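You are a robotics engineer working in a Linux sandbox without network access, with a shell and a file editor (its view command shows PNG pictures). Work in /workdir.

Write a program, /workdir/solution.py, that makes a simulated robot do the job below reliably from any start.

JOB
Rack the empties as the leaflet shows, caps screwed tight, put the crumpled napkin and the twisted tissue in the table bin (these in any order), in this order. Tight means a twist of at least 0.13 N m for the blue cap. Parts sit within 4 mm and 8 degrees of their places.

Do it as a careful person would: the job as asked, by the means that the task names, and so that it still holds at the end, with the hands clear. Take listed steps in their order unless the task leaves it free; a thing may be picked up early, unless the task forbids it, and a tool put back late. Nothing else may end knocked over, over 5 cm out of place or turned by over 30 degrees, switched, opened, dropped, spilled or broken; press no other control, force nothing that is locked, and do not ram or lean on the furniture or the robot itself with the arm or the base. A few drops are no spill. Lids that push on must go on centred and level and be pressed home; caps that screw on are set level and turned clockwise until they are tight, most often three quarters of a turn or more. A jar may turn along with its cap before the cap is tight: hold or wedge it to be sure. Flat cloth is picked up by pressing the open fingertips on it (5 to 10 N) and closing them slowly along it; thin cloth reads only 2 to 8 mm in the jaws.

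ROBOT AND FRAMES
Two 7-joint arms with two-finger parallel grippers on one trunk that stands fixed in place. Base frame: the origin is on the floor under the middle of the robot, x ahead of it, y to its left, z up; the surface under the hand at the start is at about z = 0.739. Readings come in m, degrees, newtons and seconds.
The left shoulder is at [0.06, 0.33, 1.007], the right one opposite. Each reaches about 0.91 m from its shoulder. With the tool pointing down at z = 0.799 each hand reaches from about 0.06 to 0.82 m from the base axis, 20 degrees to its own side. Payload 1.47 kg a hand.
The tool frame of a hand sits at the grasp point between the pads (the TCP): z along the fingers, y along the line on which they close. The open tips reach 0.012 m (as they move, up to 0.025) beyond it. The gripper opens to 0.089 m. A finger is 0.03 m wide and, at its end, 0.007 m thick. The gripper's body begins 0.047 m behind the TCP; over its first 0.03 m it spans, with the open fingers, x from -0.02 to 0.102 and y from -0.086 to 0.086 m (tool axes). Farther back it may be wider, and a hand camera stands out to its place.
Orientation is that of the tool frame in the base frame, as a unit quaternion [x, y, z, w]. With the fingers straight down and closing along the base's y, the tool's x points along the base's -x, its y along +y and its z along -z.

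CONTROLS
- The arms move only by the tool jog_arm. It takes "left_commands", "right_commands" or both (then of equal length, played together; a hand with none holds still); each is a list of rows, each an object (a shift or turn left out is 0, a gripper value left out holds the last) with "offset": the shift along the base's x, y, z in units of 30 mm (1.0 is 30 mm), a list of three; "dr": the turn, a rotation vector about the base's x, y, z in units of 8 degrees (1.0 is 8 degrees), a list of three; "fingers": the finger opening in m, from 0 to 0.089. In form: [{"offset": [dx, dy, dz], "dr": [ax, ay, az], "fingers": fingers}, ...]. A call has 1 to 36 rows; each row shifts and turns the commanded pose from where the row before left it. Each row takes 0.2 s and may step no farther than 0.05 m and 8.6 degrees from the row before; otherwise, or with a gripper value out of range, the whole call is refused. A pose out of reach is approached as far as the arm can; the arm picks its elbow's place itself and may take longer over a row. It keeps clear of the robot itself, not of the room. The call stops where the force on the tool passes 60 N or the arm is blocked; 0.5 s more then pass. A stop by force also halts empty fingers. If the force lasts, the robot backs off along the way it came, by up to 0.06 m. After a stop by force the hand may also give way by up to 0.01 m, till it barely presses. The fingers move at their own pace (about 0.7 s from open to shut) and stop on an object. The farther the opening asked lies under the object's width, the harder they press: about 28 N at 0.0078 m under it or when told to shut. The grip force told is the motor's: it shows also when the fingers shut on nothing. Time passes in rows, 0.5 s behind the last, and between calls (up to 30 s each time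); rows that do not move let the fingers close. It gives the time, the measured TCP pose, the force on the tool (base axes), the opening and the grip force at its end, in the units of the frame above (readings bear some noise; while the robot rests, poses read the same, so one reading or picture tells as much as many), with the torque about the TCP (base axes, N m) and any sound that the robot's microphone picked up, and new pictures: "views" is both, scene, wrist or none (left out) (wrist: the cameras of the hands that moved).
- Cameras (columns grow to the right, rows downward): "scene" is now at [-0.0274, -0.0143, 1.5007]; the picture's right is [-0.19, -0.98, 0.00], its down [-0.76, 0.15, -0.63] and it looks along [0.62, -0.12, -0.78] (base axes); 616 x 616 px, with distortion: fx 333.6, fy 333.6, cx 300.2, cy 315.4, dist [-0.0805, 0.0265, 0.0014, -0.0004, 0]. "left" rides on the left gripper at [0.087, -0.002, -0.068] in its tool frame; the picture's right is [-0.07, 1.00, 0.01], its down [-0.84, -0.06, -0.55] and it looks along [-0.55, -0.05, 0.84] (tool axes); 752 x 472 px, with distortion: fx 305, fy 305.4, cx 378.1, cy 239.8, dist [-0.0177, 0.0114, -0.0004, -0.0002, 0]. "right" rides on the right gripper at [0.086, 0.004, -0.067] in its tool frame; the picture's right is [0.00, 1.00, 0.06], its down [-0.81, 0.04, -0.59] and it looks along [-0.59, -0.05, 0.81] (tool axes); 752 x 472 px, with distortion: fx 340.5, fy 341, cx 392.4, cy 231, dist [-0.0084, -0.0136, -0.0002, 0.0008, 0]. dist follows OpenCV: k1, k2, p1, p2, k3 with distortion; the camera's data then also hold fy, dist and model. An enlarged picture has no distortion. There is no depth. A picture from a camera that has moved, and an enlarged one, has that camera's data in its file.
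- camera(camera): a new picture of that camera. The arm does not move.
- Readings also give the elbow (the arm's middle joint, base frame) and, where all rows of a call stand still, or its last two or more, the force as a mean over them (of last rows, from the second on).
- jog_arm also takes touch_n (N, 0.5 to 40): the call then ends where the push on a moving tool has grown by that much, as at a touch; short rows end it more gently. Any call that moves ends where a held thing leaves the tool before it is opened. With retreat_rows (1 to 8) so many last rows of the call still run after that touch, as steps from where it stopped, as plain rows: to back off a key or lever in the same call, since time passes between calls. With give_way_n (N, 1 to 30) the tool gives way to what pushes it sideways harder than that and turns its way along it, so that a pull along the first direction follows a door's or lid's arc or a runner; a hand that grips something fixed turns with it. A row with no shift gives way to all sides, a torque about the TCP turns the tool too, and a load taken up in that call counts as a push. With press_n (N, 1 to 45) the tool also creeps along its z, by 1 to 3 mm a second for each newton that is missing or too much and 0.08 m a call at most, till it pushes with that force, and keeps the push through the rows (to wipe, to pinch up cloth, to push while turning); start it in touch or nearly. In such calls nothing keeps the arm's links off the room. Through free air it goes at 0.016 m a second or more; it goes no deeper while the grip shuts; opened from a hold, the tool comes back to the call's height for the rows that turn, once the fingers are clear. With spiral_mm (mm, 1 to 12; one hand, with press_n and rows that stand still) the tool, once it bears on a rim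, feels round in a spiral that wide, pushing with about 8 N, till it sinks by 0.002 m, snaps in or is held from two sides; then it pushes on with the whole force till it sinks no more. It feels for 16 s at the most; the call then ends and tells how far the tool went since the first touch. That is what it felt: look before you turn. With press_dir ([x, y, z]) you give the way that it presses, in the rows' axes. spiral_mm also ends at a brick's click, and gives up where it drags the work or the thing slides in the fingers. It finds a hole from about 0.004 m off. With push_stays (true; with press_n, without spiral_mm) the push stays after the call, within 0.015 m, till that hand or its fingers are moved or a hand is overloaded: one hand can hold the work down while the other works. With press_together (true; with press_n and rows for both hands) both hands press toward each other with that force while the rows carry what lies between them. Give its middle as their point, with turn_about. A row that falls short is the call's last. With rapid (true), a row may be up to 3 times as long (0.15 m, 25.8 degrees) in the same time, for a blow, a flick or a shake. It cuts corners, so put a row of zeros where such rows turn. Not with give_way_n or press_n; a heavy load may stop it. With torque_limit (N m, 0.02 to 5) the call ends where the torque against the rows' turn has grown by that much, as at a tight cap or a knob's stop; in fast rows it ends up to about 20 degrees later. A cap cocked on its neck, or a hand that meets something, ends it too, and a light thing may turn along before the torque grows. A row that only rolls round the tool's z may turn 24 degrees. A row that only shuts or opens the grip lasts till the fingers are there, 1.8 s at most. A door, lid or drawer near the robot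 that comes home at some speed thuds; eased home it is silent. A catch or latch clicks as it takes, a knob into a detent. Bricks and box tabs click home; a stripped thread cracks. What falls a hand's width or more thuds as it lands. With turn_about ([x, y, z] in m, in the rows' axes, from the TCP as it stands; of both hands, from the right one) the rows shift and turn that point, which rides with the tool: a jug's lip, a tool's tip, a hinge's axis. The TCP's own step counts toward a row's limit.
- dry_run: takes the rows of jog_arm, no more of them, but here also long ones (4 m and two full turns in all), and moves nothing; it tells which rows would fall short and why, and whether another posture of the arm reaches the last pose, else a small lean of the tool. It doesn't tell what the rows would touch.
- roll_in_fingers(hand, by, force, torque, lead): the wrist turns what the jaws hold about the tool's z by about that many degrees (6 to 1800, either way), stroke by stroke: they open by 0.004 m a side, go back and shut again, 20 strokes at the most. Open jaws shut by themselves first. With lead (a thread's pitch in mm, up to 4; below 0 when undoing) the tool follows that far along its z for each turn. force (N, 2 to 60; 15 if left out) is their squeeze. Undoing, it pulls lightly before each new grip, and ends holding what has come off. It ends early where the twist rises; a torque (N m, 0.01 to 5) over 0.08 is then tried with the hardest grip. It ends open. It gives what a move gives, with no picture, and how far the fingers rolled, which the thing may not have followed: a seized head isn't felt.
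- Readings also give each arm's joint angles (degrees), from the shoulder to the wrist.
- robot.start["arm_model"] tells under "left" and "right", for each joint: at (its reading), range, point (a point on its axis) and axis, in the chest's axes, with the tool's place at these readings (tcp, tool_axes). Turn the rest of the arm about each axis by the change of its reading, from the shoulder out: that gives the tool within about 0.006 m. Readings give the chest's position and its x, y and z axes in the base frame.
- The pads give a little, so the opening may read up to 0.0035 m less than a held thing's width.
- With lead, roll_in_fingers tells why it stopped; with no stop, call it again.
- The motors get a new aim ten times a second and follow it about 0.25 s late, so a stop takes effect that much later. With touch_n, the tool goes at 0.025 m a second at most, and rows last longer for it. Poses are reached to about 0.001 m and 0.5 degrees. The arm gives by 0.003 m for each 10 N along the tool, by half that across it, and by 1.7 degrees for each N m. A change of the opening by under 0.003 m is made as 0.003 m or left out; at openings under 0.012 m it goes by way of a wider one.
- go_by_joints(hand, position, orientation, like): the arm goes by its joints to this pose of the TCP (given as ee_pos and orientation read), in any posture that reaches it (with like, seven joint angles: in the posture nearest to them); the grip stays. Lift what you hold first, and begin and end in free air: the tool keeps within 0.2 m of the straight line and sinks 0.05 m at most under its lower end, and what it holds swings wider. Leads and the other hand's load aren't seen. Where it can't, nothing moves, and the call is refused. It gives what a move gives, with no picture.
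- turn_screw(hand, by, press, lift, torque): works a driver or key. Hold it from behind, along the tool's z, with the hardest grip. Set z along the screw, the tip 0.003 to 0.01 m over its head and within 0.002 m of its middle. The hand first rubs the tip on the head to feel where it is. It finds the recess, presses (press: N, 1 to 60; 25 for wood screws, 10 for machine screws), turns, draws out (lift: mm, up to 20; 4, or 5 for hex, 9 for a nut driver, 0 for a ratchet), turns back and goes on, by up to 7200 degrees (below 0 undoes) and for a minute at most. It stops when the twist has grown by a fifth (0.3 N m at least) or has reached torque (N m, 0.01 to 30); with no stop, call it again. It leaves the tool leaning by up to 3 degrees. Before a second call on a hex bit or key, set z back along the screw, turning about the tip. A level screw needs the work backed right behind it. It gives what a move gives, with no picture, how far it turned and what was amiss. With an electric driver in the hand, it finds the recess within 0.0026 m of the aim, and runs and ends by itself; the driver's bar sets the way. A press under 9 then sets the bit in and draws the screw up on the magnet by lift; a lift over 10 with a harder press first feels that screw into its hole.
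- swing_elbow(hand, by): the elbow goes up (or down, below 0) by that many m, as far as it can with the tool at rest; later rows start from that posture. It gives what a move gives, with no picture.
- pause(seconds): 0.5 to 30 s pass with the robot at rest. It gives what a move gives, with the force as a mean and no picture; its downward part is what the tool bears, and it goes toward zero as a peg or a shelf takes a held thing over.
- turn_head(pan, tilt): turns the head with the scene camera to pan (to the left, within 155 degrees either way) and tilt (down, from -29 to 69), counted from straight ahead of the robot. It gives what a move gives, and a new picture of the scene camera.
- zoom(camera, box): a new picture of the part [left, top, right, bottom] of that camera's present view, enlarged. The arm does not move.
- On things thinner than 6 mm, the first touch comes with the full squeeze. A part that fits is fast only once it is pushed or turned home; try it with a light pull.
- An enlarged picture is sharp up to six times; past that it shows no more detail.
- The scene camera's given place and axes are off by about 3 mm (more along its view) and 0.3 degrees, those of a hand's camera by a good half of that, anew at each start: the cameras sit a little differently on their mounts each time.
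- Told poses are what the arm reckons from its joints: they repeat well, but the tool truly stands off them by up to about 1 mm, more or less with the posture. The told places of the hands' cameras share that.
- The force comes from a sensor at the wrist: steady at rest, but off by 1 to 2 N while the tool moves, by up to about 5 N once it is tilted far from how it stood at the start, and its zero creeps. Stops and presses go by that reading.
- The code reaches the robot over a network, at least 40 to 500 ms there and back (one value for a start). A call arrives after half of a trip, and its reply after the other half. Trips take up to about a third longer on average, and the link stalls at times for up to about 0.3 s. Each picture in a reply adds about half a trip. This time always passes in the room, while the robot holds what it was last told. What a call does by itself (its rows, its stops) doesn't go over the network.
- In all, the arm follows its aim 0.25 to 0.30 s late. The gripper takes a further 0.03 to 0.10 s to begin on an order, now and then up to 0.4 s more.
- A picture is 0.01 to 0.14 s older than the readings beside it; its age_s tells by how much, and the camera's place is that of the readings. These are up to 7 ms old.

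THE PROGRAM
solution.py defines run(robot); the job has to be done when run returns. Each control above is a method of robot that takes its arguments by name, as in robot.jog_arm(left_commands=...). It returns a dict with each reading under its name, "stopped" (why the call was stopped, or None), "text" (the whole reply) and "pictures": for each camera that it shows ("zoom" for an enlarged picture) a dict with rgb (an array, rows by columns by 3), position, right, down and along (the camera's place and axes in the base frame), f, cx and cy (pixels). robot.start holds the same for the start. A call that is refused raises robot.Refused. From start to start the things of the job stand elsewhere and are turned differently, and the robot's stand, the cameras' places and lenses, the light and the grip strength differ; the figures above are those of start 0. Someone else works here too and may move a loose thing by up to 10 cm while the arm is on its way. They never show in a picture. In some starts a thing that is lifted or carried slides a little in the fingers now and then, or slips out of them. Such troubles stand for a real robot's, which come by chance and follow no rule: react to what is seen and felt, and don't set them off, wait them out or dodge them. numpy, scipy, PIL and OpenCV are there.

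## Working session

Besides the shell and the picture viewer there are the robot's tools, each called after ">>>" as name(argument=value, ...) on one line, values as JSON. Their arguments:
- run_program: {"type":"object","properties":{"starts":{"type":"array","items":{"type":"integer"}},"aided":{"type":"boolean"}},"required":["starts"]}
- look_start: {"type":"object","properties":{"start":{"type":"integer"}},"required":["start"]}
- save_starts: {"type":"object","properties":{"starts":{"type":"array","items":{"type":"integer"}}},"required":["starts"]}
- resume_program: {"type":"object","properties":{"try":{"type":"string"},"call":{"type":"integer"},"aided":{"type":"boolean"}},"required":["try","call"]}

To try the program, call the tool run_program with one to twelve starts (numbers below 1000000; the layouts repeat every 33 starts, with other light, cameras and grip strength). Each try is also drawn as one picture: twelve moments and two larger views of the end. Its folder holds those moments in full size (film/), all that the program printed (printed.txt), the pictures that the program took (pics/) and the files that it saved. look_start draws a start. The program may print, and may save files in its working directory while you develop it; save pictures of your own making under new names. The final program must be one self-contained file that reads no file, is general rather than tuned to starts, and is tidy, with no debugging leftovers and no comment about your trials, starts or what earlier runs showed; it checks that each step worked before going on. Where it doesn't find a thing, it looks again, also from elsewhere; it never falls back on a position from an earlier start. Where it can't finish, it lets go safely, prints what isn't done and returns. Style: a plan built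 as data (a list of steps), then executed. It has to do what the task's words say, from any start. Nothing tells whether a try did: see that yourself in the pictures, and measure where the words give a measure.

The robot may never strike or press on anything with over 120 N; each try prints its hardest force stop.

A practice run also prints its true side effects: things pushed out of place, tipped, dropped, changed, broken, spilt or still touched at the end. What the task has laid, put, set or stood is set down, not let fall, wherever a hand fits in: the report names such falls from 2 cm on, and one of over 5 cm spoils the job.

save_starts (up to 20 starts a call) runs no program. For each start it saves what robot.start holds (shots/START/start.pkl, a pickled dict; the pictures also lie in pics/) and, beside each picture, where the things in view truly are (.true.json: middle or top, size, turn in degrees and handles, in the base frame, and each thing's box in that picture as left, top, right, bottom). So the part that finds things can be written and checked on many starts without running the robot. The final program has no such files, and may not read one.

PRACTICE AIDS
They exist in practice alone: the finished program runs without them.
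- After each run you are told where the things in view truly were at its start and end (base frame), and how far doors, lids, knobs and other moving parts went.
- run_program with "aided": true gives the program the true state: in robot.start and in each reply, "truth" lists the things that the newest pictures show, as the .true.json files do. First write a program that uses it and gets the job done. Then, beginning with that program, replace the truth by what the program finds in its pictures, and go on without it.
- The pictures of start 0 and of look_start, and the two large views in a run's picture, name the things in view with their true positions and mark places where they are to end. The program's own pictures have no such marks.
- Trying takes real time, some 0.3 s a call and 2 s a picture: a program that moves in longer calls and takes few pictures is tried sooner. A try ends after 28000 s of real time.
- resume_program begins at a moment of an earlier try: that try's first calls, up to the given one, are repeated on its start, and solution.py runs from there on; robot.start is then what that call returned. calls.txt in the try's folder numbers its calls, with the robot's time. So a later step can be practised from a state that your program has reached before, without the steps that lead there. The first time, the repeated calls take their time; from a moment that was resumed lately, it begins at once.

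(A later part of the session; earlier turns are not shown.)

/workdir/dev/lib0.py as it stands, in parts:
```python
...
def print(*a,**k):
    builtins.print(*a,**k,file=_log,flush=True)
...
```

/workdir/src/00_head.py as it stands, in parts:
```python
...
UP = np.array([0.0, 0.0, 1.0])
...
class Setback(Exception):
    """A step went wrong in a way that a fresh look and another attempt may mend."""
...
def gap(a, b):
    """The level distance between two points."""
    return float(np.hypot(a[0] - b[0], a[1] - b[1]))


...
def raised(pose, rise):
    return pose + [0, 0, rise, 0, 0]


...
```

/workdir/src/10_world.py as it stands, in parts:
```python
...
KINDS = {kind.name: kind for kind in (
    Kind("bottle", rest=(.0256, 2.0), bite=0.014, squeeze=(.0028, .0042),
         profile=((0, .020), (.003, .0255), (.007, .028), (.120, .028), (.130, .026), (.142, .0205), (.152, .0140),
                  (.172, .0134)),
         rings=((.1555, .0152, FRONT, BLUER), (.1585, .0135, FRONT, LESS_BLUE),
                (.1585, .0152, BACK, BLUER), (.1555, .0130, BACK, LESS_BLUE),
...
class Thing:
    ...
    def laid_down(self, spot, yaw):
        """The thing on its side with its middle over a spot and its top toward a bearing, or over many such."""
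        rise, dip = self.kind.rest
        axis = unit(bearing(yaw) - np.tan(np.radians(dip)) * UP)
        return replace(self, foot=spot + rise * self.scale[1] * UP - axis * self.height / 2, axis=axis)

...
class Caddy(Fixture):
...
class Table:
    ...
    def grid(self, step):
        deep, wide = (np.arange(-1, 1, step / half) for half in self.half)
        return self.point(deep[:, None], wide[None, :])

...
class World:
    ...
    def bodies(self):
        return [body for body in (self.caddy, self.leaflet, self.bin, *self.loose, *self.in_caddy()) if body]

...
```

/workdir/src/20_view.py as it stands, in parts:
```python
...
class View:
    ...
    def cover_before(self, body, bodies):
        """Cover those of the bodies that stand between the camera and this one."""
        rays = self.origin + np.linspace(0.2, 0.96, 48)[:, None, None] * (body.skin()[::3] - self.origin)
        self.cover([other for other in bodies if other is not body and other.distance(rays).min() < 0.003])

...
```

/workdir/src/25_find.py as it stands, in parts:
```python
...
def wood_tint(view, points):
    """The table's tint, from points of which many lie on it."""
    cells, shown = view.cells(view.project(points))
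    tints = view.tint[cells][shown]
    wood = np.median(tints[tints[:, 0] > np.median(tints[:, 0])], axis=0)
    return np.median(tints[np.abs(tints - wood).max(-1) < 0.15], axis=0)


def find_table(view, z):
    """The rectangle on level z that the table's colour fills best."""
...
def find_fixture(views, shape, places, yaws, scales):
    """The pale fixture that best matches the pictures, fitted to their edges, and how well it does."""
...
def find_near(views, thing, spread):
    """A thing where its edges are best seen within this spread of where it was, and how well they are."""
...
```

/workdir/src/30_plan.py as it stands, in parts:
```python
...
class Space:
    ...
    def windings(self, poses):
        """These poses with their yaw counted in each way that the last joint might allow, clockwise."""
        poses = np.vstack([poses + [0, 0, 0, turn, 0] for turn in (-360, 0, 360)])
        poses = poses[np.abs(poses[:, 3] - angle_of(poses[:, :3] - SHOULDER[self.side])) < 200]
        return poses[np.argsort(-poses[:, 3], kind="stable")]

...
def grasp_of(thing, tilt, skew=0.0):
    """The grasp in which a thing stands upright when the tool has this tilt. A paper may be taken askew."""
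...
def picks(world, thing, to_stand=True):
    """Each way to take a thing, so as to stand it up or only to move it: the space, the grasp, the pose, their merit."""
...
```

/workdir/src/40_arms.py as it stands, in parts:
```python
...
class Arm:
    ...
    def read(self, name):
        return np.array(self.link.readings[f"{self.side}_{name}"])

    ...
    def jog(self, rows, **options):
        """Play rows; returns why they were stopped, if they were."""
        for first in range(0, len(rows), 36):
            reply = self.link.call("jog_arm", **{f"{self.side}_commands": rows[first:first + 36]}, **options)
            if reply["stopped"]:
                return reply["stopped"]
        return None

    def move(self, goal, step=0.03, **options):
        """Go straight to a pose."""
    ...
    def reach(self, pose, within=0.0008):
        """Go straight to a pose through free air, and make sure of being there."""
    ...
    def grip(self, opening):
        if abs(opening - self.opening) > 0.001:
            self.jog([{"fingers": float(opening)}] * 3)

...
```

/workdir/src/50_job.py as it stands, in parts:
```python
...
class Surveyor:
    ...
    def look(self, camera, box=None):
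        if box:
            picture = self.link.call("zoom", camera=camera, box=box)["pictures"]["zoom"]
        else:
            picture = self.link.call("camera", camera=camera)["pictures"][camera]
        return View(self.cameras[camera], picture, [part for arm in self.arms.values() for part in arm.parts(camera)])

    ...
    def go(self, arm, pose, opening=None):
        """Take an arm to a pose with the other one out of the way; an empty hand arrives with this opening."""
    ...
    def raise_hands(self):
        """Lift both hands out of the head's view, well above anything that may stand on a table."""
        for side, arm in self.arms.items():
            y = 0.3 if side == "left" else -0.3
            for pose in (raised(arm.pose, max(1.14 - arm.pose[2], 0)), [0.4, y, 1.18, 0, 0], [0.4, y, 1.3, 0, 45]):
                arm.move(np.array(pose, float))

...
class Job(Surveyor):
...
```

```bash
cd /workdir; python - <<'E'
import glob
for d in sorted(glob.glob('runs/0[123]*/log.txt')):
    n=int(d[5:8])
    if n not in (18,19,21,22,24,36): continue
    o=[];cur=None;seen=set()
    for l in open(d):
        w=l.split()
        if len(w)>5 and w[1]=='transfer': cur=w[3]+('L' if w[3]=='bottle' and abs(float(w[5]))>=33 else ''); first=True
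        if len(w)>5 and w[1]=='grip' and cur and cur!='paper':
            try: f=float(w[5][:-1])
            except: continue
            if f>0.5 and first and cur not in seen: o.append(f'{cur[:3]+cur[6:]} {w[2]}>{w[4]}:{f}'); first=False; seen.add(cur)
        if 'crack' in l: o.append('CRACK')
    print(d[5:-8].replace('start',''),' '.join(o)[:230])
E
```

```text
018_0 bot 21.9>25.3:8.0 botL 50.5>52.5:4.4 cap 20.9>32.8:27.6 can 47.1>52.5:13.5 gla 55.5>57.3:18.2 cup 51.5>52.0:0.7
018_35 bot 21.6>25.3:9.2 botL 49.9>52.5:5.6
018_9 bot 21.0>25.2:10.9 botL 48.6>51.7:8.0 cap 19.8>31.1:28.4
019_34 bot 20.9>24.5:12.3 botL 48.4>50.8:6.9 cap 19.6>31.7:28.0 CRACK can 45.1>45.4:16.4
019_35 bot 21.6>25.3:10.3 botL 49.8>52.5:6.4 cap 20.5>32.3:28.5 can 46.5>51.2:12.5 gla 54.8>56.8:18.3 cup 50.8>53.6:6.4
019_36 bot 23.2>27.3:14.5 botL 53.3>56.2:9.6 cap 22.5>34.3:27.7 can 49.7>55.0:15.9 gla 58.4>60.8:18.6 cup 54.5>55.8:2.4
019_37 bot 21.6>26.1:13.1 botL 50.0>53.4:9.9 cap 20.6>32.4:27.8 can 46.6>51.9:16.4 gla 55.0>56.9:18.9 cup 51.0>51.9:2.9
019_38 bot 22.8>26.9:10.6 botL 52.4>55.2:7.8 cap 22.0>34.0:28.2
019_39 botL 20.4>25.2:11.7 bot 20.4>25.2:11.1 cap 19.1>30.4:27.7 can 44.1>49.6:13.5 gla 52.3>53.6:18.3 cup 48.2>49.9:3.1
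021_40 bot 22.5>25.2:5.3 botL 49.3>51.1:2.8 cap 18.8>30.4:28.3 can 48.0>49.7:3.6 gla 51.9>54.0:19.0 cup 48.8>50.8:3.3
021_41 bot 25.9>27.6:4.6 botL 56.4>57.2:2.2 cap 23.0>34.8:28.1 can 54.6>56.0:4.0 gla 59.2>60.4:18.4 cup 56.2>57.2:2.9
021_48 bot 25.7>28.4:6.1 botL 56.0>57.3:3.5 cap 22.8>34.9:27.6 can 54.3>55.6:10.6 gla 58.8>59.6:3.7 cup 55.9>56.0:2.8
022_42 bot 23.2>25.4:5.1 botL 50.7>51.9:2.1 cap 19.7>31.2:27.4 can 49.3>50.7:3.1 gla 53.4>55.8:18.8 cup 50.3>49.9:1.6
022_43 bot 23.2>25.1:4.1 botL 50.8>51.7:1.8 cap 19.7>31.2:27.6 can 49.4>50.5:3.4 gla 53.5>55.5:18.9 cup 50.4>52.1:4.3
022_44 bot 22.7>24.5:3.8 botL 49.7>50.5:2.4 cap 19.1>30.7:27.8 can 46.6>48.5:4.2 gla 52.3>54.5:18.8 cup 49.2>50.5:3.1
022_45 bot 26.0>27.5:3.7 botL 56.6>57.6:1.7 cap 23.1>34.4:27.9 can 55.1>56.0:2.1 gla 59.4>61.1:17.8
024_42 bot 23.2>25.4:5.6 botL 48.7>50.3:5.0 cap 19.7>31.2:28.2 can 49.3>50.7:4.1 gla 53.4>55.8:18.6 cup 50.3>50.7:1.9
024_44 bot 22.7>24.5:4.1 botL 49.6>50.8:2.2 cap 19.0>30.7:27.6 can 48.3>49.5:3.0 gla 52.2>54.5:18.2
024_46 
024_47 
024_49 bot 24.2>26.2:4.7 botL 52.9>53.9:2.9 cap 21.0>32.5:27.4 CRACK can 48.4>49.3:2.7 gla 55.6>56.3:2.2 cup 52.6>54.2:3.4
024_50 bot 22.4>24.5:5.3 botL 49.1>50.4:3.1 cap 18.7>30.2:27.8 can 47.8>49.3:4.1 gla 51.7>53.6:18.3 cup 48.6>48.2:1.8
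024_51 bot 22.0>23.5:3.5 botL 48.2>48.7:2.4 cap 18.2>29.9:28.2 can 47.0>48.4:3.9 gla 50.8>52.5:18.6 cup 47.7>49.9:4.8
024_52 bot 23.0>24.6:3.8 CRACK botL 50.3>50.7:1.7 CRACK
036_34 bot 24.1>25.2:3.0 botL 50.2>51.1:3.9 cap 19.7>31.7:27.9 CRACK can 48.6>49.0:1.1 gla 51.3>54.7:16.7 cup 50.3>49.3:2.4
036_44 bot 23.6>24.8:2.4 botL 49.2>49.3:0.7 cap 19.1>30.7:27.6 can 47.6>49.5:4.0 gla 50.3>54.5:16.6 cup 49.2>50.0:2.9
036_46 bot 26.0>26.5:1.4 botL 54.2>54.7:3.9 cap 22.0>33.7:28.1 can 52.3>54.0:4.9 gla 55.4>59.6:16.9 cup 54.5>52.7:2.8
036_47 bot 24.4>25.7:3.1 botL 50.8>51.6:3.6 cap 20.0>31.7:27.9 can 49.2>50.9:4.1 gla 51.8>55.7:16.4 cup 51.0>52.3:3.5
036_49 bot 25.1>26.2:2.8 botL 52.4>53.6:2.7 cap 20.7>32.5:27.7 can 50.7>52.5:4.2 gla 53.6>56.3:16.2 cup 52.6>53.9:3.5
036_52 bot 23.9>25.0:2.2 botL 49.8>49.9:2.5 cap 19.4>30.8:27.7 can 48.2>49.5:3.9 gla 50.9>55.0:17.1 cup 49.8>51.9:7.5
```

```bash
cd /workdir; dev/gx left "55 50.6 47.55 55 50.6 47.55 55 50.6 47.55 55 50.6 47.55 55 50.6 47.55 55 50.6"
```

```text
(no output)
```

>>> resume_program(try="036_start34", call=286)

```text
start 34: the program ran to its end; ended at 541 s after 17 calls; force stops 0; side effects: clr can broken; picture: runs/054_start34/film.png
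truly, at the start (base frame, m): drained bottle middle [0.591, -0.487, 0.813], turned -122.0 degrees; drained bottle middle [0.442, -0.469, 0.755], turned 143.0 degrees; drained can middle [0.819, 0.201, 0.795], turned -18.0 degrees; used tumbler middle [0.594, -0.376, 0.773], turned 46.0 degrees; used tumbler middle [0.465, -0.612, 0.773], turned -8.0 degrees; paper cup middle [0.421, 0.142, 0.765], turned 53.0 degrees; blue cap middle [0.449, -0.325, 0.737], turned 175.0 degrees; blue cap middle [0.52, 0.083, 0.737], turned 163.0 degrees; crumpled napkin middle [0.506, 0.261, 0.744]; twisted tissue middle [0.51, 0.137, 0.742]; table bin middle [0.64, 0.123, 0.795], turned -85.0 degrees; clearing caddy middle [0.606, -0.155, 0.749], turned -121.0 degrees
truly, at the end (base frame, m): drained bottle middle [0.69, -0.102, 0.819], turned -115.0 degrees; drained bottle middle [0.644, -0.177, 0.819], turned 173.0 degrees; drained can middle [0.819, 0.201, 0.795], turned -18.0 degrees; used tumbler middle [0.594, -0.376, 0.773], turned 46.0 degrees; used tumbler middle [0.465, -0.612, 0.773], turned -8.0 degrees; paper cup middle [0.421, 0.142, 0.765], turned 53.0 degrees; blue cap middle [0.69, -0.102, 0.898], turned 135.0 degrees; blue cap middle [0.644, -0.177, 0.898], turned 47.0 degrees; crumpled napkin middle [0.506, 0.261, 0.744]; twisted tissue middle [0.51, 0.137, 0.742]; table bin middle [0.64, 0.123, 0.795], turned -85.0 degrees; leaflet middle [0.892, -0.185, 0.873], turned -106.0 degrees; clearing caddy middle [0.606, -0.155, 0.749], turned -121.0 degrees
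55>54.7:0.0 | 50.6>50.8:0.1 | 47.55>47.5:0.1 CRACK LEFT | 55>54.7:0.0 | 50.6>50.8:0.0 | 47.55>47.5:0.2 | 55>54.7:0.1 | 50.6>50.8:0.0 | 47.55>47.5:0.1 | 55>54.7:0.0 | 50.6>50.8:0.0 | 47.55>47.5:0.0 | 55>54.7:0.1 | 50.6>50.8:0.0 | 47.55>47.5:0.2 | 55>54.7:0.0 | 50.6>50.8:0.2
```

```bash
cd /workdir; C="z35 49.6 z-15 z-7 z-6 z-6 46.55 55"; dev/gx left "55 $C $C $C $C 50.6"; sed -i "s/    print(' | '.join(o))/    print(' | '.join(x for x in o if not x.startswith(('z35','z-15','z-7','55'))))/" solution.py
```

```text
(no output)
```

>>> resume_program(try="036_start34", call=286)

```text
start 34: the program ran to its end; ended at 560 s after 34 calls; force stops 0; side effects: clr can broken; picture: runs/055_start34/film.png
truly, at the start (base frame, m): drained bottle middle [0.591, -0.487, 0.813], turned -122.0 degrees; drained bottle middle [0.442, -0.469, 0.755], turned 143.0 degrees; drained can middle [0.819, 0.201, 0.795], turned -18.0 degrees; used tumbler middle [0.594, -0.376, 0.773], turned 46.0 degrees; used tumbler middle [0.465, -0.612, 0.773], turned -8.0 degrees; paper cup middle [0.421, 0.142, 0.765], turned 53.0 degrees; blue cap middle [0.449, -0.325, 0.737], turned 175.0 degrees; blue cap middle [0.52, 0.083, 0.737], turned 163.0 degrees; crumpled napkin middle [0.506, 0.261, 0.744]; twisted tissue middle [0.51, 0.137, 0.742]; table bin middle [0.64, 0.123, 0.795], turned -85.0 degrees; clearing caddy middle [0.606, -0.155, 0.749], turned -121.0 degrees
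truly, at the end (base frame, m): drained bottle middle [0.69, -0.102, 0.819], turned -115.0 degrees; drained bottle middle [0.644, -0.177, 0.819], turned 173.0 degrees; drained can middle [0.819, 0.201, 0.795], turned -18.0 degrees; used tumbler middle [0.594, -0.376, 0.773], turned 46.0 degrees; used tumbler middle [0.465, -0.612, 0.773], turned -8.0 degrees; paper cup middle [0.421, 0.142, 0.765], turned 53.0 degrees; blue cap middle [0.69, -0.102, 0.898], turned 135.0 degrees; blue cap middle [0.644, -0.177, 0.898], turned 47.0 degrees; crumpled napkin middle [0.506, 0.261, 0.744]; twisted tissue middle [0.51, 0.137, 0.742]; table bin middle [0.64, 0.123, 0.795], turned -85.0 degrees; leaflet middle [0.892, -0.185, 0.873], turned -106.0 degrees; clearing caddy middle [0.606, -0.155, 0.749], turned -121.0 degrees
49.6>49.7:0.1 | z-6>59.0:0.1 CRACK | z-6>50.0:0.1 | 46.55>47.2:0.3 | 49.6>49.3:0.1 | z-6>49.3:0.0 | z-6>49.3:0.0 | 46.55>46.8:1.9 | 49.6>49.7:0.2 | z-6>49.7:0.1 | z-6>49.7:0.1 | 46.55>47.2:1.0 | 49.6>49.3:0.2 | z-6>49.3:0.0 | z-6>49.3:0.1 | 46.55>46.8:1.5 | 50.6>50.8:0.1
```

```bash
cd /workdir; cat dev/wx
```

```text
#!/bin/bash
# dev/wx SIDE RISE PROBE "w w w" : wedge cycles
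cat > /workdir/solution.py <<F
def run(robot):
    s='$1'; st={'r':robot.pause(seconds=0.5)}; z0=st['r'][s+'_ee_pos'][2]*1000; ev=[]
    def j(rows,**k):
        r=st['r']=robot.jog_arm(**{s+'_commands':rows},**k)
        ev.extend(['CRACK']*('crack' in r['text'])+(['LEFT' if 'left the' in r['stopped'] else 'STOP'] if r['stopped'] else [])); return r
    def t(r): return f"{r[s+'_grip_width']*1000:.1f}:{r[s+'_finger_force']}"
    def z(to,step,**k):
        mm=z0+to-st['r'][s+'_ee_pos'][2]*1000; n=int(abs(mm)/step)+1
        return j([{'offset':[0,0,mm/30/n]}]*n,**k)
    def g(w): return j([{'fingers':w/1000}]*3)
    for w in map(float,"$4".split()):
        z($2,15); a=g(w); b=z(0,${STEP:-3},touch_n=15); c=z(30,15); z(0,5,touch_n=3); g($3+4); d=g($3); g($3+8)
        print(w,f"{a[s+'_grip_width']*1000:.1f}",t(b),f"F{b[s+'_ft_force'][2]-a[s+'_ft_force'][2]:.0f}",t(c),'p',t(d),*ev); ev.clear()
F
```

```bash
cd /workdir; sed -e 's/touch_n=15); c=z(30,15)/touch_n=15); e=g(w-3.05); c=z(30,15)/' -e "s/,t(c),'p'/,t(e),t(c),'p'/" dev/wx > dev/wx2; chmod +x dev/wx2; dev/wx2 left 39 50.6 "49.6 49.6 49.6 49.6 49.6 49.6"
```

```text
(no output)
```

>>> resume_program(try="036_start34", call=286)

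```text
start 34: the program ran to its end; ended at 608 s after 55 calls; force stops 0; side effects: clr can broken; picture: runs/056_start34/film.png
truly, at the start (base frame, m): drained bottle middle [0.591, -0.487, 0.813], turned -122.0 degrees; drained bottle middle [0.442, -0.469, 0.755], turned 143.0 degrees; drained can middle [0.819, 0.201, 0.795], turned -18.0 degrees; used tumbler middle [0.594, -0.376, 0.773], turned 46.0 degrees; used tumbler middle [0.465, -0.612, 0.773], turned -8.0 degrees; paper cup middle [0.421, 0.142, 0.765], turned 53.0 degrees; blue cap middle [0.449, -0.325, 0.737], turned 175.0 degrees; blue cap middle [0.52, 0.083, 0.737], turned 163.0 degrees; crumpled napkin middle [0.506, 0.261, 0.744]; twisted tissue middle [0.51, 0.137, 0.742]; table bin middle [0.64, 0.123, 0.795], turned -85.0 degrees; clearing caddy middle [0.606, -0.155, 0.749], turned -121.0 degrees
truly, at the end (base frame, m): drained bottle middle [0.69, -0.102, 0.819], turned -115.0 degrees; drained bottle middle [0.644, -0.177, 0.819], turned 173.0 degrees; drained can middle [0.819, 0.201, 0.795], turned -19.0 degrees; used tumbler middle [0.594, -0.376, 0.773], turned 46.0 degrees; used tumbler middle [0.465, -0.612, 0.773], turned -8.0 degrees; paper cup middle [0.421, 0.142, 0.765], turned 53.0 degrees; blue cap middle [0.69, -0.102, 0.898], turned 135.0 degrees; blue cap middle [0.644, -0.177, 0.898], turned 47.0 degrees; crumpled napkin middle [0.506, 0.261, 0.744]; twisted tissue middle [0.51, 0.137, 0.742]; table bin middle [0.64, 0.123, 0.795], turned -85.0 degrees; leaflet middle [0.892, -0.185, 0.873], turned -106.0 degrees; clearing caddy middle [0.606, -0.155, 0.749], turned -121.0 degrees
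49.6 49.7 50.4:1.9 F3 47.9:0.1 47.9:0.0 p 50.8:0.0 CRACK LEFT
49.6 50.0 50.0:0.1 F0 46.8:0.1 46.8:0.1 p 50.8:0.1
49.6 50.0 50.0:0.0 F0 46.8:0.0 46.8:0.0 p 50.8:0.0
49.6 50.0 50.0:0.1 F-0 46.8:0.1 46.8:0.1 p 50.8:0.1
49.6 50.0 49.7:0.1 F0 46.8:0.1 46.8:0.1 p 50.8:0.1
49.6 49.7 49.7:0.1 F0 46.8:0.0 46.8:0.1 p 50.8:0.1
```

```bash
cd /workdir; cut -c380-900 runs/039_start34/printed.txt; cat > dev/gy <<'E'
#!/bin/bash
# dev/gy SIDE "55 m48.6 s48.6 r20 z-5": closings; m = in moving rows, s = slow, p = with press
cat > /workdir/solution.py <<F
import numpy as np
def run(robot):
    s='$1'; o=[]; last=60
    for t in "$2".split():
        k={}
        if t[0] in 'xyz':
            v=[0,0,0]; v['xyz'.index(t[0])]=float(t[1:])/30/4; rows=[{'offset':v}]*4
        elif t[0]=='r':
            n=int(abs(float(t[1:]))/8)+1; rows=[{'dr':[0,0,float(t[1:])/8/n]}]*n
        elif t[0]=='m':
            last=float(t[1:]); rows=[{'fingers':last/1000,'offset':[0,0,d/30]} for d in (-1,-1,-1,1,1,1)]
        elif t[0]=='s':
            w=float(t[1:]); rows=[{'fingers':float(x)/1000} for x in np.linspace(last,w,25)]; last=w
        elif t[0]=='o':
            last=float(t[1:]); rows=[{'fingers':last/1000}]
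        else:
            last=float(t); rows=[{'fingers':last/1000}]*3
        r=robot.jog_arm(**{s+'_commands':rows},**k)
        o.append(f"{t}>{r[s+'_grip_width']*1000:.1f}:{r[s+'_finger_force']}"+(' CRACK' if 'crack' in r['text'] else '')+(' LEFT' if r['stopped'] else ''))
        if 'CRACK' in o[-1]: break
    print(' | '.join(o))
F
E
chmod +x dev/gy; dev/gy left "55 m48.6 55 m48.6 55 s48.6 55 s48.6 58 r30 48.6 55 48.6"
```

```text
8 t43.8 | 50>49.7:0.1 t45.2 | 44.6>43.9:0.1 LEFT t46.9 | 50>50.0:0.1 t48.4 | 43.6>43.2:0.1 t49.6
```

>>> resume_program(try="036_start34", call=286)

```text
start 34: the program ran to its end; ended at 546 s after 13 calls; force stops 0; side effects: clr can is still touched; picture: runs/057_start34/film.png
truly, at the start (base frame, m): drained bottle middle [0.591, -0.487, 0.813], turned -122.0 degrees; drained bottle middle [0.442, -0.469, 0.755], turned 143.0 degrees; drained can middle [0.819, 0.201, 0.795], turned -18.0 degrees; used tumbler middle [0.594, -0.376, 0.773], turned 46.0 degrees; used tumbler middle [0.465, -0.612, 0.773], turned -8.0 degrees; paper cup middle [0.421, 0.142, 0.765], turned 53.0 degrees; blue cap middle [0.449, -0.325, 0.737], turned 175.0 degrees; blue cap middle [0.52, 0.083, 0.737], turned 163.0 degrees; crumpled napkin middle [0.506, 0.261, 0.744]; twisted tissue middle [0.51, 0.137, 0.742]; table bin middle [0.64, 0.123, 0.795], turned -85.0 degrees; clearing caddy middle [0.606, -0.155, 0.749], turned -121.0 degrees
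truly, at the end (base frame, m): drained bottle middle [0.69, -0.102, 0.819], turned -115.0 degrees; drained bottle middle [0.644, -0.177, 0.819], turned 173.0 degrees; drained can middle [0.818, 0.204, 0.795], turned -18.0 degrees; used tumbler middle [0.594, -0.376, 0.773], turned 46.0 degrees; used tumbler middle [0.465, -0.612, 0.773], turned -8.0 degrees; paper cup middle [0.421, 0.142, 0.765], turned 53.0 degrees; blue cap middle [0.69, -0.102, 0.898], turned 135.0 degrees; blue cap middle [0.644, -0.177, 0.898], turned 47.0 degrees; crumpled napkin middle [0.506, 0.261, 0.744]; twisted tissue middle [0.51, 0.137, 0.742]; table bin middle [0.64, 0.123, 0.795], turned -85.0 degrees; leaflet middle [0.892, -0.185, 0.873], turned -106.0 degrees; clearing caddy middle [0.606, -0.155, 0.749], turned -121.0 degrees
55>54.7:0.0 | m48.6>48.2:0.9 LEFT | 55>54.4:0.1 | m48.6>49.0:0.5 | 55>54.7:0.2 | s48.6>49.0:0.1 | 55>54.7:0.0 | s48.6>49.0:0.0 | 58>57.6:0.0 | r30>57.6:0.0 | 48.6>49.3:0.7 | 55>55.1:0.0 | 48.6>49.0:1.9
```

```bash
cd /workdir; dev/gy left "89 r15 48.6 55 48.6 58 r15 48.6 58 r15 48.6 58 r15 48.6 58 r15 48.6 58 r15 48.6"; grep -n "" runs/053_start68/calls.txt | sed -n 55,85p | cut -d: -f2 | tr '\n' ';'
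```

```text
55 86.5 s jog_arm;56 88.0 s jog_arm;57 89.0 s jog_arm;58 90.9 s jog_arm;59 92.7 s jog_arm;60 93.5 s jog_arm;61 95.2 s jog_arm;62 96.2 s jog_arm;63 98.3 s jog_arm;64 99.7 s jog_arm;65 100.8 s jog_arm;66 103.6 s jog_arm;67 106.1 s jog_arm;68 107.7 s jog_arm;69 109.4 s jog_arm;70 109.5 s camera;71 110.5 s jog_arm;72 110.6 s camera;73 110.9 s camera;74 114.5 s jog_arm;75 116.9 s jog_arm;76 117.9 s jog_arm;77 120.0 s jog_arm;78 121.4 s jog_arm;79 122.7 s jog_arm;80 124.0 s jog_arm;81 125.8 s jog_arm;82 128.0 s jog_arm;83 129.8 s jog_arm;84 131.7 s jog_arm;85 132.8 s jog_arm;
```

>>> resume_program(try="036_start34", call=286)

```text
start 34: the program ran to its end; ended at 546 s after 20 calls; force stops 0; side effects: clr can is still touched; picture: runs/058_start34/film.png
truly, at the start (base frame, m): drained bottle middle [0.591, -0.487, 0.813], turned -122.0 degrees; drained bottle middle [0.442, -0.469, 0.755], turned 143.0 degrees; drained can middle [0.819, 0.201, 0.795], turned -18.0 degrees; used tumbler middle [0.594, -0.376, 0.773], turned 46.0 degrees; used tumbler middle [0.465, -0.612, 0.773], turned -8.0 degrees; paper cup middle [0.421, 0.142, 0.765], turned 53.0 degrees; blue cap middle [0.449, -0.325, 0.737], turned 175.0 degrees; blue cap middle [0.52, 0.083, 0.737], turned 163.0 degrees; crumpled napkin middle [0.506, 0.261, 0.744]; twisted tissue middle [0.51, 0.137, 0.742]; table bin middle [0.64, 0.123, 0.795], turned -85.0 degrees; clearing caddy middle [0.606, -0.155, 0.749], turned -121.0 degrees
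truly, at the end (base frame, m): drained bottle middle [0.69, -0.102, 0.819], turned -115.0 degrees; drained bottle middle [0.644, -0.177, 0.819], turned 173.0 degrees; drained can middle [0.814, 0.206, 0.795], turned -18.0 degrees; used tumbler middle [0.594, -0.376, 0.773], turned 46.0 degrees; used tumbler middle [0.465, -0.612, 0.773], turned -8.0 degrees; paper cup middle [0.421, 0.142, 0.765], turned 53.0 degrees; blue cap middle [0.69, -0.102, 0.898], turned 135.0 degrees; blue cap middle [0.644, -0.177, 0.898], turned 47.0 degrees; crumpled napkin middle [0.506, 0.261, 0.744]; twisted tissue middle [0.51, 0.137, 0.742]; table bin middle [0.64, 0.123, 0.795], turned -85.0 degrees; leaflet middle [0.892, -0.185, 0.873], turned -106.0 degrees; clearing caddy middle [0.606, -0.155, 0.749], turned -121.0 degrees
89>88.9:0.0 | r15>88.9:0.1 | 48.6>49.7:4.5 | 55>55.1:0.0 | 48.6>49.7:2.8 | 58>58.3:0.1 | r15>58.3:0.0 | 48.6>50.0:2.9 | 58>57.6:0.0 | r15>57.6:0.0 | 48.6>50.0:3.5 | 58>57.6:0.0 | r15>57.6:0.0 | 48.6>49.0:0.7 LEFT | 58>58.0:0.1 | r15>58.0:0.1 | 48.6>49.3:0.4 | 58>58.0:0.0 | r15>58.0:0.1 | 48.6>49.0:1.3
```

```bash
cd /workdir; dev/gy left "89 47.6 55 47.6 55 47.6"
```

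```text
(no output)
```

>>> resume_program(try="036_start34", call=286)

```text
start 34: the program ran to its end; ended at 525 s after 4 calls; force stops 0; side effects: clr can broken; clr can is still touched; picture: runs/059_start34/film.png
truly, at the start (base frame, m): drained bottle middle [0.591, -0.487, 0.813], turned -122.0 degrees; drained bottle middle [0.442, -0.469, 0.755], turned 143.0 degrees; drained can middle [0.819, 0.201, 0.795], turned -18.0 degrees; used tumbler middle [0.594, -0.376, 0.773], turned 46.0 degrees; used tumbler middle [0.465, -0.612, 0.773], turned -8.0 degrees; paper cup middle [0.421, 0.142, 0.765], turned 53.0 degrees; blue cap middle [0.449, -0.325, 0.737], turned 175.0 degrees; blue cap middle [0.52, 0.083, 0.737], turned 163.0 degrees; crumpled napkin middle [0.506, 0.261, 0.744]; twisted tissue middle [0.51, 0.137, 0.742]; table bin middle [0.64, 0.123, 0.795], turned -85.0 degrees; clearing caddy middle [0.606, -0.155, 0.749], turned -121.0 degrees
truly, at the end (base frame, m): drained bottle middle [0.69, -0.102, 0.819], turned -115.0 degrees; drained bottle middle [0.644, -0.177, 0.819], turned 173.0 degrees; drained can middle [0.819, 0.201, 0.795], turned -18.0 degrees; used tumbler middle [0.594, -0.376, 0.773], turned 46.0 degrees; used tumbler middle [0.465, -0.612, 0.773], turned -8.0 degrees; paper cup middle [0.421, 0.142, 0.765], turned 53.0 degrees; blue cap middle [0.69, -0.102, 0.898], turned 135.0 degrees; blue cap middle [0.644, -0.177, 0.898], turned 47.0 degrees; crumpled napkin middle [0.506, 0.261, 0.744]; twisted tissue middle [0.51, 0.137, 0.742]; table bin middle [0.64, 0.123, 0.795], turned -85.0 degrees; leaflet middle [0.892, -0.185, 0.873], turned -106.0 degrees; clearing caddy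 middle [0.606, -0.155, 0.749], turned -121.0 degrees
89>88.9:0.0 | 47.6>49.7:3.9 | 55>55.1:0.1 | 47.6>47.5:0.0 CRACK LEFT
```

```bash
cd /workdir; cat > dev/gz <<'E'
#!/bin/bash
# dev/gz SIDE W N "start/depth/rows ..." : repeat closings, re-measuring the width after each dent
cat > /workdir/solution.py <<F
def run(robot):
    s='$1'; W=$2
    def g(w,n=3): 
        r=robot.jog_arm(**{s+'_commands':[{'fingers':min(w,89)/1000}]*n}); return r[s+'_grip_width']*1000,r[s+'_finger_force'],bool(r['stopped']),'crack' in r['text']
    for t in "$4".split():
        a,d,n=map(float,t.split('/')); o=[]
        for i in range($3):
            g(W+a,1); w,f,st,cr=g(W-d,int(n)); o.append(f'{f}')
            if st or cr or f<1:
                for x in range(1,9):
                    g(W+5,1); w,f,_,_=g(W-x,1)
                    if f>0.45: W=w+f/4.5; break
                o.append(f'DENT{"C"*cr} W={W:.1f}'); break
        print(t,*o)
F
E
chmod +x dev/gz; dev/gz left 50.8 8 "40/3.2/3 30/3.2/3 24/3.2/3 18/3.2/1 5/3.2/1 40/3.2/3"
```

```text
(no output)
```

>>> resume_program(try="036_start34", call=286)

```text
start 34: the program ran to its end; ended at 623 s after 82 calls; force stops 0; side effects: clr can broken; clr can is still touched; picture: runs/060_start34/film.png
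truly, at the start (base frame, m): drained bottle middle [0.591, -0.487, 0.813], turned -122.0 degrees; drained bottle middle [0.442, -0.469, 0.755], turned 143.0 degrees; drained can middle [0.819, 0.201, 0.795], turned -18.0 degrees; used tumbler middle [0.594, -0.376, 0.773], turned 46.0 degrees; used tumbler middle [0.465, -0.612, 0.773], turned -8.0 degrees; paper cup middle [0.421, 0.142, 0.765], turned 53.0 degrees; blue cap middle [0.449, -0.325, 0.737], turned 175.0 degrees; blue cap middle [0.52, 0.083, 0.737], turned 163.0 degrees; crumpled napkin middle [0.506, 0.261, 0.744]; twisted tissue middle [0.51, 0.137, 0.742]; table bin middle [0.64, 0.123, 0.795], turned -85.0 degrees; clearing caddy middle [0.606, -0.155, 0.749], turned -121.0 degrees
truly, at the end (base frame, m): drained bottle middle [0.69, -0.102, 0.819], turned -115.0 degrees; drained bottle middle [0.644, -0.177, 0.819], turned 173.0 degrees; drained can middle [0.82, 0.201, 0.795], turned -18.0 degrees; used tumbler middle [0.594, -0.376, 0.773], turned 46.0 degrees; used tumbler middle [0.465, -0.612, 0.773], turned -8.0 degrees; paper cup middle [0.421, 0.142, 0.765], turned 53.0 degrees; blue cap middle [0.69, -0.102, 0.898], turned 135.0 degrees; blue cap middle [0.644, -0.177, 0.898], turned 47.0 degrees; crumpled napkin middle [0.506, 0.261, 0.744]; twisted tissue middle [0.51, 0.137, 0.742]; table bin middle [0.64, 0.123, 0.795], turned -85.0 degrees; leaflet middle [0.892, -0.185, 0.873], turned -106.0 degrees; clearing caddy middle [0.606, -0.155, 0.749], turned -121.0 degrees
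40/3.2/3 3.9 1.3 DENT W=48.1
30/3.2/3 0.0 DENTC W=41.9
24/3.2/3 7.1 5.7 5.7 4.9 3.9 5.8 4.0 3.5
18/3.2/1 2.0 DENT W=40.5
5/3.2/1 0.1 DENT W=36.2
40/3.2/3 7.4 9.4 7.1 7.2 7.3 7.4 8.8 8.7
```

```bash
cd /workdir; for r in runs/025_* runs/026_* runs/03[0-3]_*; do echo "== $r"; (cat $r/printed.txt) | tr '\n' '|' | cut -c1-700 ; echo; done; grep -n "grip\|crack" runs/024_start52/log.txt | head -12 | cut -c1-90
```

```text
== runs/025_start49
53.0 56.7:0.0 52.8:0.4 52.8:0.6 1.4|52.6 55.6:0.0 52.8:0.0 52.8:0.0 0.9|52.3 55.6:0.1 52.5:1.6 52.5:1.3 0.9|52.0 55.3:0.0 52.5:2.4 52.5:3.6 1.4|51.7 55.3:0.1 52.5:2.7 52.5:2.9 0.9|51.4 55.3:0.1 52.5:2.4 52.5:2.3 0.9|51.1 55.3:0.0 52.5:2.3 52.5:2.7 1.2|50.8 55.3:0.1 52.5:3.3 52.5:3.0 1.6|50.4 53.2:0.1 52.5:5.0 52.5:4.9 1.4|50.0 52.5:4.6 52.5:5.1 52.5:4.9 0.9|49.5 52.5:4.6 52.5:4.8 52.5:4.2 0.9|

== runs/026_start49
55 51.4 3 54.9:0.1 51.1:0.0L 51.1:0.1 1.9|55 50.5 3 55.3:0.1 50.8:1.5 50.8:1.2 1.3|55 50 3 54.2:0.0 50.8:2.9 50.8:2.2 1.5|57 51.4 1 56.3:0.0 51.4:0.0 51.4:0.1 1.1|60 51.4 1 59.5:0.0 51.4:0.0 51.4:0.0 1.1|65 51.4 1 65.5:0.1 51.4:0.0 51.4:0.1 1.1|70.7 51.4 1 70.3:0.0 51.4:0.1 51.4:0.1 1.1|70.7 51.4 1 70.3:0.0 51.4:0.0 51.4:0.1 1.1|70.7 51.4 3 70.3:0.0 51.4:0.0 51.4:0.1 1.5|55 51.4 1 55.6:0.0 51.4:0.1 51.4:0.2 0.9|55 51 1 55.6:0.1 51.4:0.1 51.4:0.0 1.1|55 50.5 1 55.6:0.0 50.8:1.2 50.8:0.6 1.1|54 50 1 53.6:0.0 50.8:2.4 50.8:2.3 1.4|

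== runs/030_start52
54.0>53.8:0.0 53.6>53.8:0.0 53.2>52.6:0.2 52.8>52.6:0.1 52.4>51.9:0.5 52.0>51.9:0.4 51.6>51.5:0.9 51.2>51.5:0.7 50.8>51.1:0.6 50.4>50.7:1.6|light 50.3:0.0L 50.3:0.1 50.3:0.0 50.3:0.0|.7 49.5:0.1 49.5:0.6 49.5:0.0|touch+3 50.7:0.0>47.6:3.1>47.6:2.5 50.3:0.1>48.0:1.9>48.0:1.5 49.9:0.0>47.6:2.3>47.6:2.2|1>49.5:0.3 1>49.5:0.3 1>49.5:0.1 2>48.8:0.0LCRACK 2>48.8:0.0 2>48.8:0.1 3>48.0:0.0 3>48.0:0.1 3>48.0:0.1 4>46.4:1.4|

== runs/031_start52
in 51.9:0.1>49.1:4.8 51.9:0.4>48.4:0.0LCRACK 51.5:0.0>48.4:0.1 51.5:0.1>48.4:0.1 51.5:0.0>48.4:0.1 51.5:0.1>48.4:0.1 51.5:0.0>48.4:0.0 51.5:0.0>48.8:0.1 51.5:0.1>48.8:0.0 51.5:0.1>48.4:0.0 51.5:0.0>48.8:0.0 51.5:0.1>48.8:0.1|far 51.5:0.0>48.8:0.0 51.5:0.2>48.8:0.0 51.5:0.0>48.8:0.0 51.5:0.0>48.8:0.1 51.5:0.0>48.8:0.2 51.5:0.1>48.8:0.1 51.5:0.1>48.8:0.0 51.5:0.1>48.8:0.2 51.5:0.0>48.8:0.1 51.5:0.0>48.8:0.2 51.5:0.1>48.8:0.1 51.5:0.0>48.8:0.0|far52.5 52.6:0.1>49.5:0.1 52.6:0.1>49.5:0.0 52.6:0.0>49.5:0.1 52.6:0.0>49.5:0.0 52.6:0.1>49.5:0.1 52.6:0.0>49.5:0.2 52.6:0.1>49.5:0.1 52.6:0.1>49.5:0.0|deep 52.6:0.1>48.8:0.2>46.4:3.3 51.9:0.2>48.4:0.6>46.0:2.2L 51.5:0.1>48.8:0.1>45.2:3.2 51.9:0.1>48.0:0.

== runs/032_start52
27.5 27.7:0.1 27.7:0.1 27.7:0.0 27.7:0.0 27.7:0.0|27.0 26.9:0.0 26.9:0.0 26.9:0.0 26.9:0.1 26.9:0.0|26.5 26.9:0.1 26.9:0.1 26.9:0.1 26.9:0.1 26.9:0.1|26.0 26.1:0.0 26.1:0.0 26.1:0.0 26.1:0.0 26.1:0.0|25.5 26.1:0.2 26.1:0.0 26.1:0.1 26.1:0.2 26.1:0.0|25.0 25.4:1.1 25.7:1.2 25.4:1.4 25.4:1.4 25.7:0.7|24.5 25.0:0.1LCRACK 25.0:0.2 25.0:0.0 25.0:0.0 25.0:0.1|24.0 23.8:0.0 23.8:0.0 23.8:0.1 23.8:0.0 23.8:0.0|23.5 23.8:0.0 23.8:0.0 23.8:0.2 23.8:0.0 23.8:0.2|23.0 23.0:0.6 23.0:0.5 23.0:0.5 23.0:0.0 23.0:0.0|22.5 22.6:1.0 23.0:0.6 22.6:0.8 23.0:1.3 23.0:0.4|22.0 22.2:0.0L 22.2:0.0 22.2:0.0 22.2:0.1 22.2:0.1|21.5 21.5:1.2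 21.8:0.0 21.8:0.9 21.8:0.3 21.5:1.4|21.0 21.5:0.7 21.5:1.3 21.5:1.4 21.5:2.3 21

== runs/033_start52
free 31.0>30.8 30.8>30.8 30.6>30.8 30.4>30.8 30.2>29.6 30.0>29.6 29.8>29.6 29.6>29.6 29.4>29.6 29.2>28.9 29.0>28.9 28.8>28.9 28.6>28.9 28.4>28.9 28.2>27.7 28.0>27.7 27.8>27.7 27.6>27.7 27.4>27.7 27.2>26.9|25 25.0:2.3 25.4:1.4 25.7:0.4 25.7:0.6 25.4:1.5 25.7:1.0 25.7:0.5 25.4:1.6 25.7:0.4 25.7:0.8 25.4:1.6 25.7:1.0 25.7:0.6 25.4:1.7 25.7:0.6 25.7:0.4|24.8 25.4:0.9 25.4:0.9 25.0:1.6 25.4:0.9 25.7:0.2 25.4:1.3 25.7:1.1 25.4:1.5 25.4:1.1 25.4:1.3|23 24.6:3.8 24.6:4.9 24.6:3.6 24.6:5.2 24.6:4.1 24.6:5.0 24.6:3.6 24.2:4.9 24.6:4.0 24.6:5.3|turn [0.7843, 0.0443, 0.9124] None|25 25.4:1.3 25.7:0.6|22 23.8:8.8 23.8:6.8 23.0:6.1 23.8:3.9 23.8:5.8 23.8:3.9 23.0:5.0 23.8:4.2 23.8:4.6 23.8:3.8|turn [0.784

13:[78]   grip 23.0 -> 24.6 3.8N
14:[79]   grip 28.6 -> 28.1 0.1N
15:[80]   grip 22.1 -> 23.8 4.3N
16:[81]   grip 27.8 -> 27.3 0.1N
17:[82] TEXT heard: crack
18:[82]   grip 21.3 -> 22.6 5.3N
30:[106]   grip 50.3 -> 50.7 1.7N
31:[107]   grip 54.7 -> 54.2 0.1N
32:[108]   grip 48.7 -> 49.9 3.2N
33:[109]   grip 53.9 -> 53.4 0.0N
34:[110] TEXT heard: crack, crack
35:[110]   grip 47.6 -> 47.2 0.1N
```

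```bash
cd /workdir; grep -n "grip 51.3\|grip 50.3" runs/036_start34/log.txt | head; grep "grip 54.3" runs/021_start48/log.txt; grep -A12 "^\[$(grep "grip 54.3" runs/021_start48/log.txt | head -1 | sed 's/\[\([0-9]*\)\].*/\1/')\]" runs/021_start48/moves.txt | sed 's/F \[.*\] w/w/; s/q \[.*\]//' ; grep -A10 "^\[$(grep "grip 54.5 -> 52.7" runs/036_start46/log.txt | head -1 | sed 's/\[\([0-9]*\)\].*/\1/')\]" runs/036_start46/moves.txt | sed 's/F \[.*\] w/w/; s/q \[.*\]//'
```

```text
172:[586]   grip 51.3 -> 54.7 16.7N
184:[611]   grip 51.3 -> 54.7 16.6N
196:[639]   grip 50.3 -> 49.3 2.4N
[116]   grip 54.3 -> 56.0 4.4N
[410]   grip 54.3 -> 55.6 10.6N
[116] 164.1 r 1r  (0.609 -0.324 0.869 -0 0) w 0.056 4.4   
[116]   grip 54.3 -> 56.0 4.4N
[117] 165.2 r 3r  (0.609 -0.324 0.932 -0 -0) w 0.056 4.4   
[118] camera {'camera': 'right'}
[118]   load can q=0.85 err[-2.1 -1.0 0.1] tilt 0/0.1 dfoot [0.1 0.4 -0.4]
[119] 167.3 r 4r  (0.609 -0.324 1.051 -0 0) w 0.056 4.4   
[120] 169.1 r 6r  (0.492 -0.219 1.051 10 -0) w 0.056 4.3   
[121] 170.7 r 5r  (0.492 -0.218 0.918 10 0) w 0.056 3.9   
[121] >> SETUP Setback('there is no clear way for the right arm')
[122] camera {'camera': 'right'}
[122]   load can q=0.87 err[0.1 -1.1 1.5] tilt 0/0.4 dfoot [1.2 -0.1 -0.0]
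[123] camera {'camera': 'right'}
[123]   load can q=0.87 err[0.4 -0.8 1.0] tilt 0/0.5 dfoot [0.4 -0.4 -0.5]
[124] 172.5 r 1r  (0.491 -0.219 0.918 10 -0) w 0.056 4.2   
[473] 785.6 r 3r  (0.439 -0.713 0.820 -50 16) w 0.0527 2.8   
[473]   grip 54.5 -> 52.7 2.8N
[474] 786.6 r 2r  (0.438 -0.712 0.874 -50 16) w 0.0524 2.1   
[475] camera {'camera': 'right'}
[475]   load cup q=0.70 err[-2.0 2.4 -0.9] tilt 0/1.1 dfoot [0.6 0.5 2.1]
[476] 788.7 r 4r  (0.439 -0.713 0.971 -50 16) w 0.0524 2.4   
[477] 790.2 r 4r  (0.438 -0.712 1.064 -50 16) w 0.0524 2.3   
[478] 791.9 r 5r  (0.468 -0.584 1.065 -25 16) w 0.0524 1.8   
[479] 793.0 r swing_elbow  (0.469 -0.585 1.065 -25 16) w 0.0524 2.7   
[480] 794.6 r 5r  (0.499 -0.458 1.064 -0 15) w 0.0524 2.0   
[481] 795.8 r swing_elbow  (0.499 -0.458 1.065 -0 15) w 0.0524 1.8   
[482] 797.6 r 6r  (0.499 -0.457 0.887 0 15) w 0.0524 2.8   
```

```bash
cd /workdir; grep -A22 "^\[408\]" runs/021_start48/moves.txt | sed 's/F \[.*\] w/w/; s/q \[.*\]//' | cut -c1-100
```

```text
[408] 603.0 r 13r {'touch_n': 4.0} (0.491 -0.220 0.867 10 -0) w 0.0736 0.0   
[409] camera {'camera': 'right'}
[409]   near can q=0.88 err[-1.6 -1.4 -0.0] tilt 0/0.0 moved [-2.6 0.3]
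[410] 604.2 r 1r  (0.491 -0.220 0.867 10 -0) w 0.0556 10.6   
[410]   grip 54.3 -> 55.6 10.6N
[411] 605.4 r 3r  (0.491 -0.220 0.932 10 -0) w 0.0556 3.3   
[412] camera {'camera': 'right'}
[412]   load can q=0.84 err[-0.7 -0.8 0.4] tilt 0/0.5 dfoot [1.7 -0.1 -0.1]
[413] 607.2 r 4r  (0.491 -0.220 1.052 10 -0) w 0.0556 4.1   
[414] 609.0 r 6r  (0.644 -0.191 1.052 -10 -1) w 0.0556 3.7   
[415] 610.8 r 5r  (0.709 -0.176 0.933 -10 -1) w 0.0556 3.9   
[416] camera {'camera': 'right'}
[416]   load can q=0.86 err[-1.2 -0.9 1.1] tilt 1/1.1 dfoot [-0.7 -1.6 -0.4]
[416]   caddy q=0.76 err[-0.3 -0.9 -0.0] yaw 0.2 s 1.072/1.067
[417] 611.9 r 1r  (0.708 -0.177 0.934 -10 -0) w 0.0556 3.7   
[418] 612.7 r 1r  (0.707 -0.177 0.933 -10 -0) w 0.0556 4.0   
[419] 617.0 r 18r {'touch_n': 3.0} (0.707 -0.177 0.878 -10 -0) w 0.0556 3.7   
[420] 619.2 r 9r {'touch_n': 2.5} (0.708 -0.176 0.873 -10 -0) w 0.0556 3.4  stopped in row 8 (right 
[420]   down short 4.1
[421] 620.2 r 1r  (0.708 -0.177 0.874 -10 -0) w 0.0664 0.2   
[422] 621.2 r 2r  (0.707 -0.177 0.933 -10 0) w 0.0664 0.1   
[423]   !!NEW drained can (0.706 -0.175 0.809) 0 59
[423] camera {'camera': 'right'}
```

```bash
cd /workdir; cat > dev/exp/bed.py <<'E'

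import builtins
NAMES={'drained bottle':'bottle','drained can':'can','used tumbler':'glass','paper cup':'cup','blue cap':'cap'}
class Bed:
    def __init__(s,robot):
        s.job=job=Job(robot); s.w=w=job.world; job.raise_hands(); v=job.look('scene'); T=list(job.link.readings['truth']); T+=[t for t in robot.start['truth'] if t['name'] not in [u['name'] for u in T]]
        b=[t for t in T if t['name']=='drained bottle']; z=[t for t in T if t['name']=='drained can'][0]['foot_top_z'][0]
        w.table=find_table(v,z); s.s=sc=max(b[0]['size'])/.172
        c=[t for t in T if 'caddy' in t['name']]
        if c: w.caddy=Caddy(np.array([*c[0]['centre'][:2],z]),c[0]['yaw']+90,sc)
        else:
            v.camera.wood=wood_tint(v,w.table.grid(0.02))
            w.caddy,_=find_fixture([v], Caddy, w.table.grid(0.01).reshape(-1, 3), w.table.yaw + np.arange(-75, 76, 7.5), [1])
        for t in T:
            if 'centre' not in t: continue
            spot=np.array([*t['centre'][:2],z])
            if t['name']=='table bin': w.bin=Thing(KINDS['bin'],spot,UP,np.full(2,1.05))
            if t['name'] in NAMES:
                th=Thing(KINDS[NAMES[t['name']]],spot,UP,np.full(2,sc))
                w.loose.append(th.laid_down(spot,t['yaw']-92) if t['tilt']>45 else th)
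        s.out=open('out.txt','w')
    def say(s,*a): builtins.print(*a,file=s.out,flush=True)
    def things(s,key): return [t for t in s.w.loose if key==('lying' if t.toppled else 'neck' if t.kind.name=='bottle' else t.kind.name)]
    def aim(s,spread):
        th=s.th; vw=s.job.look(s.arm.side); vw.cover_before(th,s.w.bodies())
        f,_=find_near([vw],th,spread); th.foot,th.axis=f.foot,f.axis
        t=min((t for t in s.job.link.readings['truth'] if NAMES.get(t['name'])==th.kind.name),key=lambda t:gap(t['centre'],th.middle))
        th.foot=th.foot+(t['centre']-th.middle)*[1,1,0]
        if not th.toppled and t['tilt']>10: raise Setback('fell')
        s.g=grasp_of(th,s.g.tilt); ps=s.sp.windings(s.g.poses); s.pick=ps[np.argmin(np.abs(ps[:,3]-s.pick[3]))]
    def visit(s,key):
        s.th=th=s.things(key)[0]
        s.sp,s.g,s.pick,_=max(picks(s.w,th),key=lambda p:p[3]); s.arm=s.job.arms[s.sp.side]
        s.job.go(s.arm,raised(s.pick,s.g.rise),s.g.opening)
        for _ in range(3 if th.toppled else 1): s.aim(.01); s.arm.reach(raised(s.pick,s.g.rise),.002)
    def leave(s): s.arm.grip(s.g.opening); s.arm.reach(raised(s.pick,s.g.rise),.004)
    def ev(s):
        r=s.job.link.readings; return 'C'*('crack' in r['text'])+'L'*('left the' in (r['stopped'] or ''))
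    def state(s): return f"{(s.g.width-s.arm.opening)*1000:.1f}:{s.arm.read('finger_force')}"+s.ev()
    def rows(s,*ds,**k):
        s.arm.jog([{'fingers':float(np.clip(s.g.width-d/1000,0,.089))} for d in ds],**k); return s.state()
E
cat > dev/exp/glass.py <<'E'
def run(robot):
    b=Bed(robot); b.visit('glass'); b.arm.move(b.pick,.006); R=b.rows
    R(5,5); o=[]
    for d in np.arange(0,3.3,.3): R(-5); o.append(f'{d:.1f}>'+R(d))
    b.say('sweep',*o)
    R(-5); b.say('one row',R(4),R(4),'deeper',R(8),'open to 4',R(4))
    R(-25); b.say('overshoot',R(15,4),R(4))
    R(-25); b.say('overshoot',R(8,4),R(4))
    R(-5); b.say('touch_n',R(4,touch_n=10),R(4)); R(-5); b.say('give',R(4,give_way_n=10),R(4))
    b.leave(); b.visit('cup'); b.arm.move(b.pick,.006)
    for d in (3,5,7,9,12):
        o=[]
        for a in (5,8,12,18,25): R(-a); o.append(R(d)+'/'+R(d))
        b.say('cup',d,*o)
    b.leave()
E
cat src/*.py dev/exp/bed.py dev/exp/glass.py > solution.py
```

```text
(no output)
```

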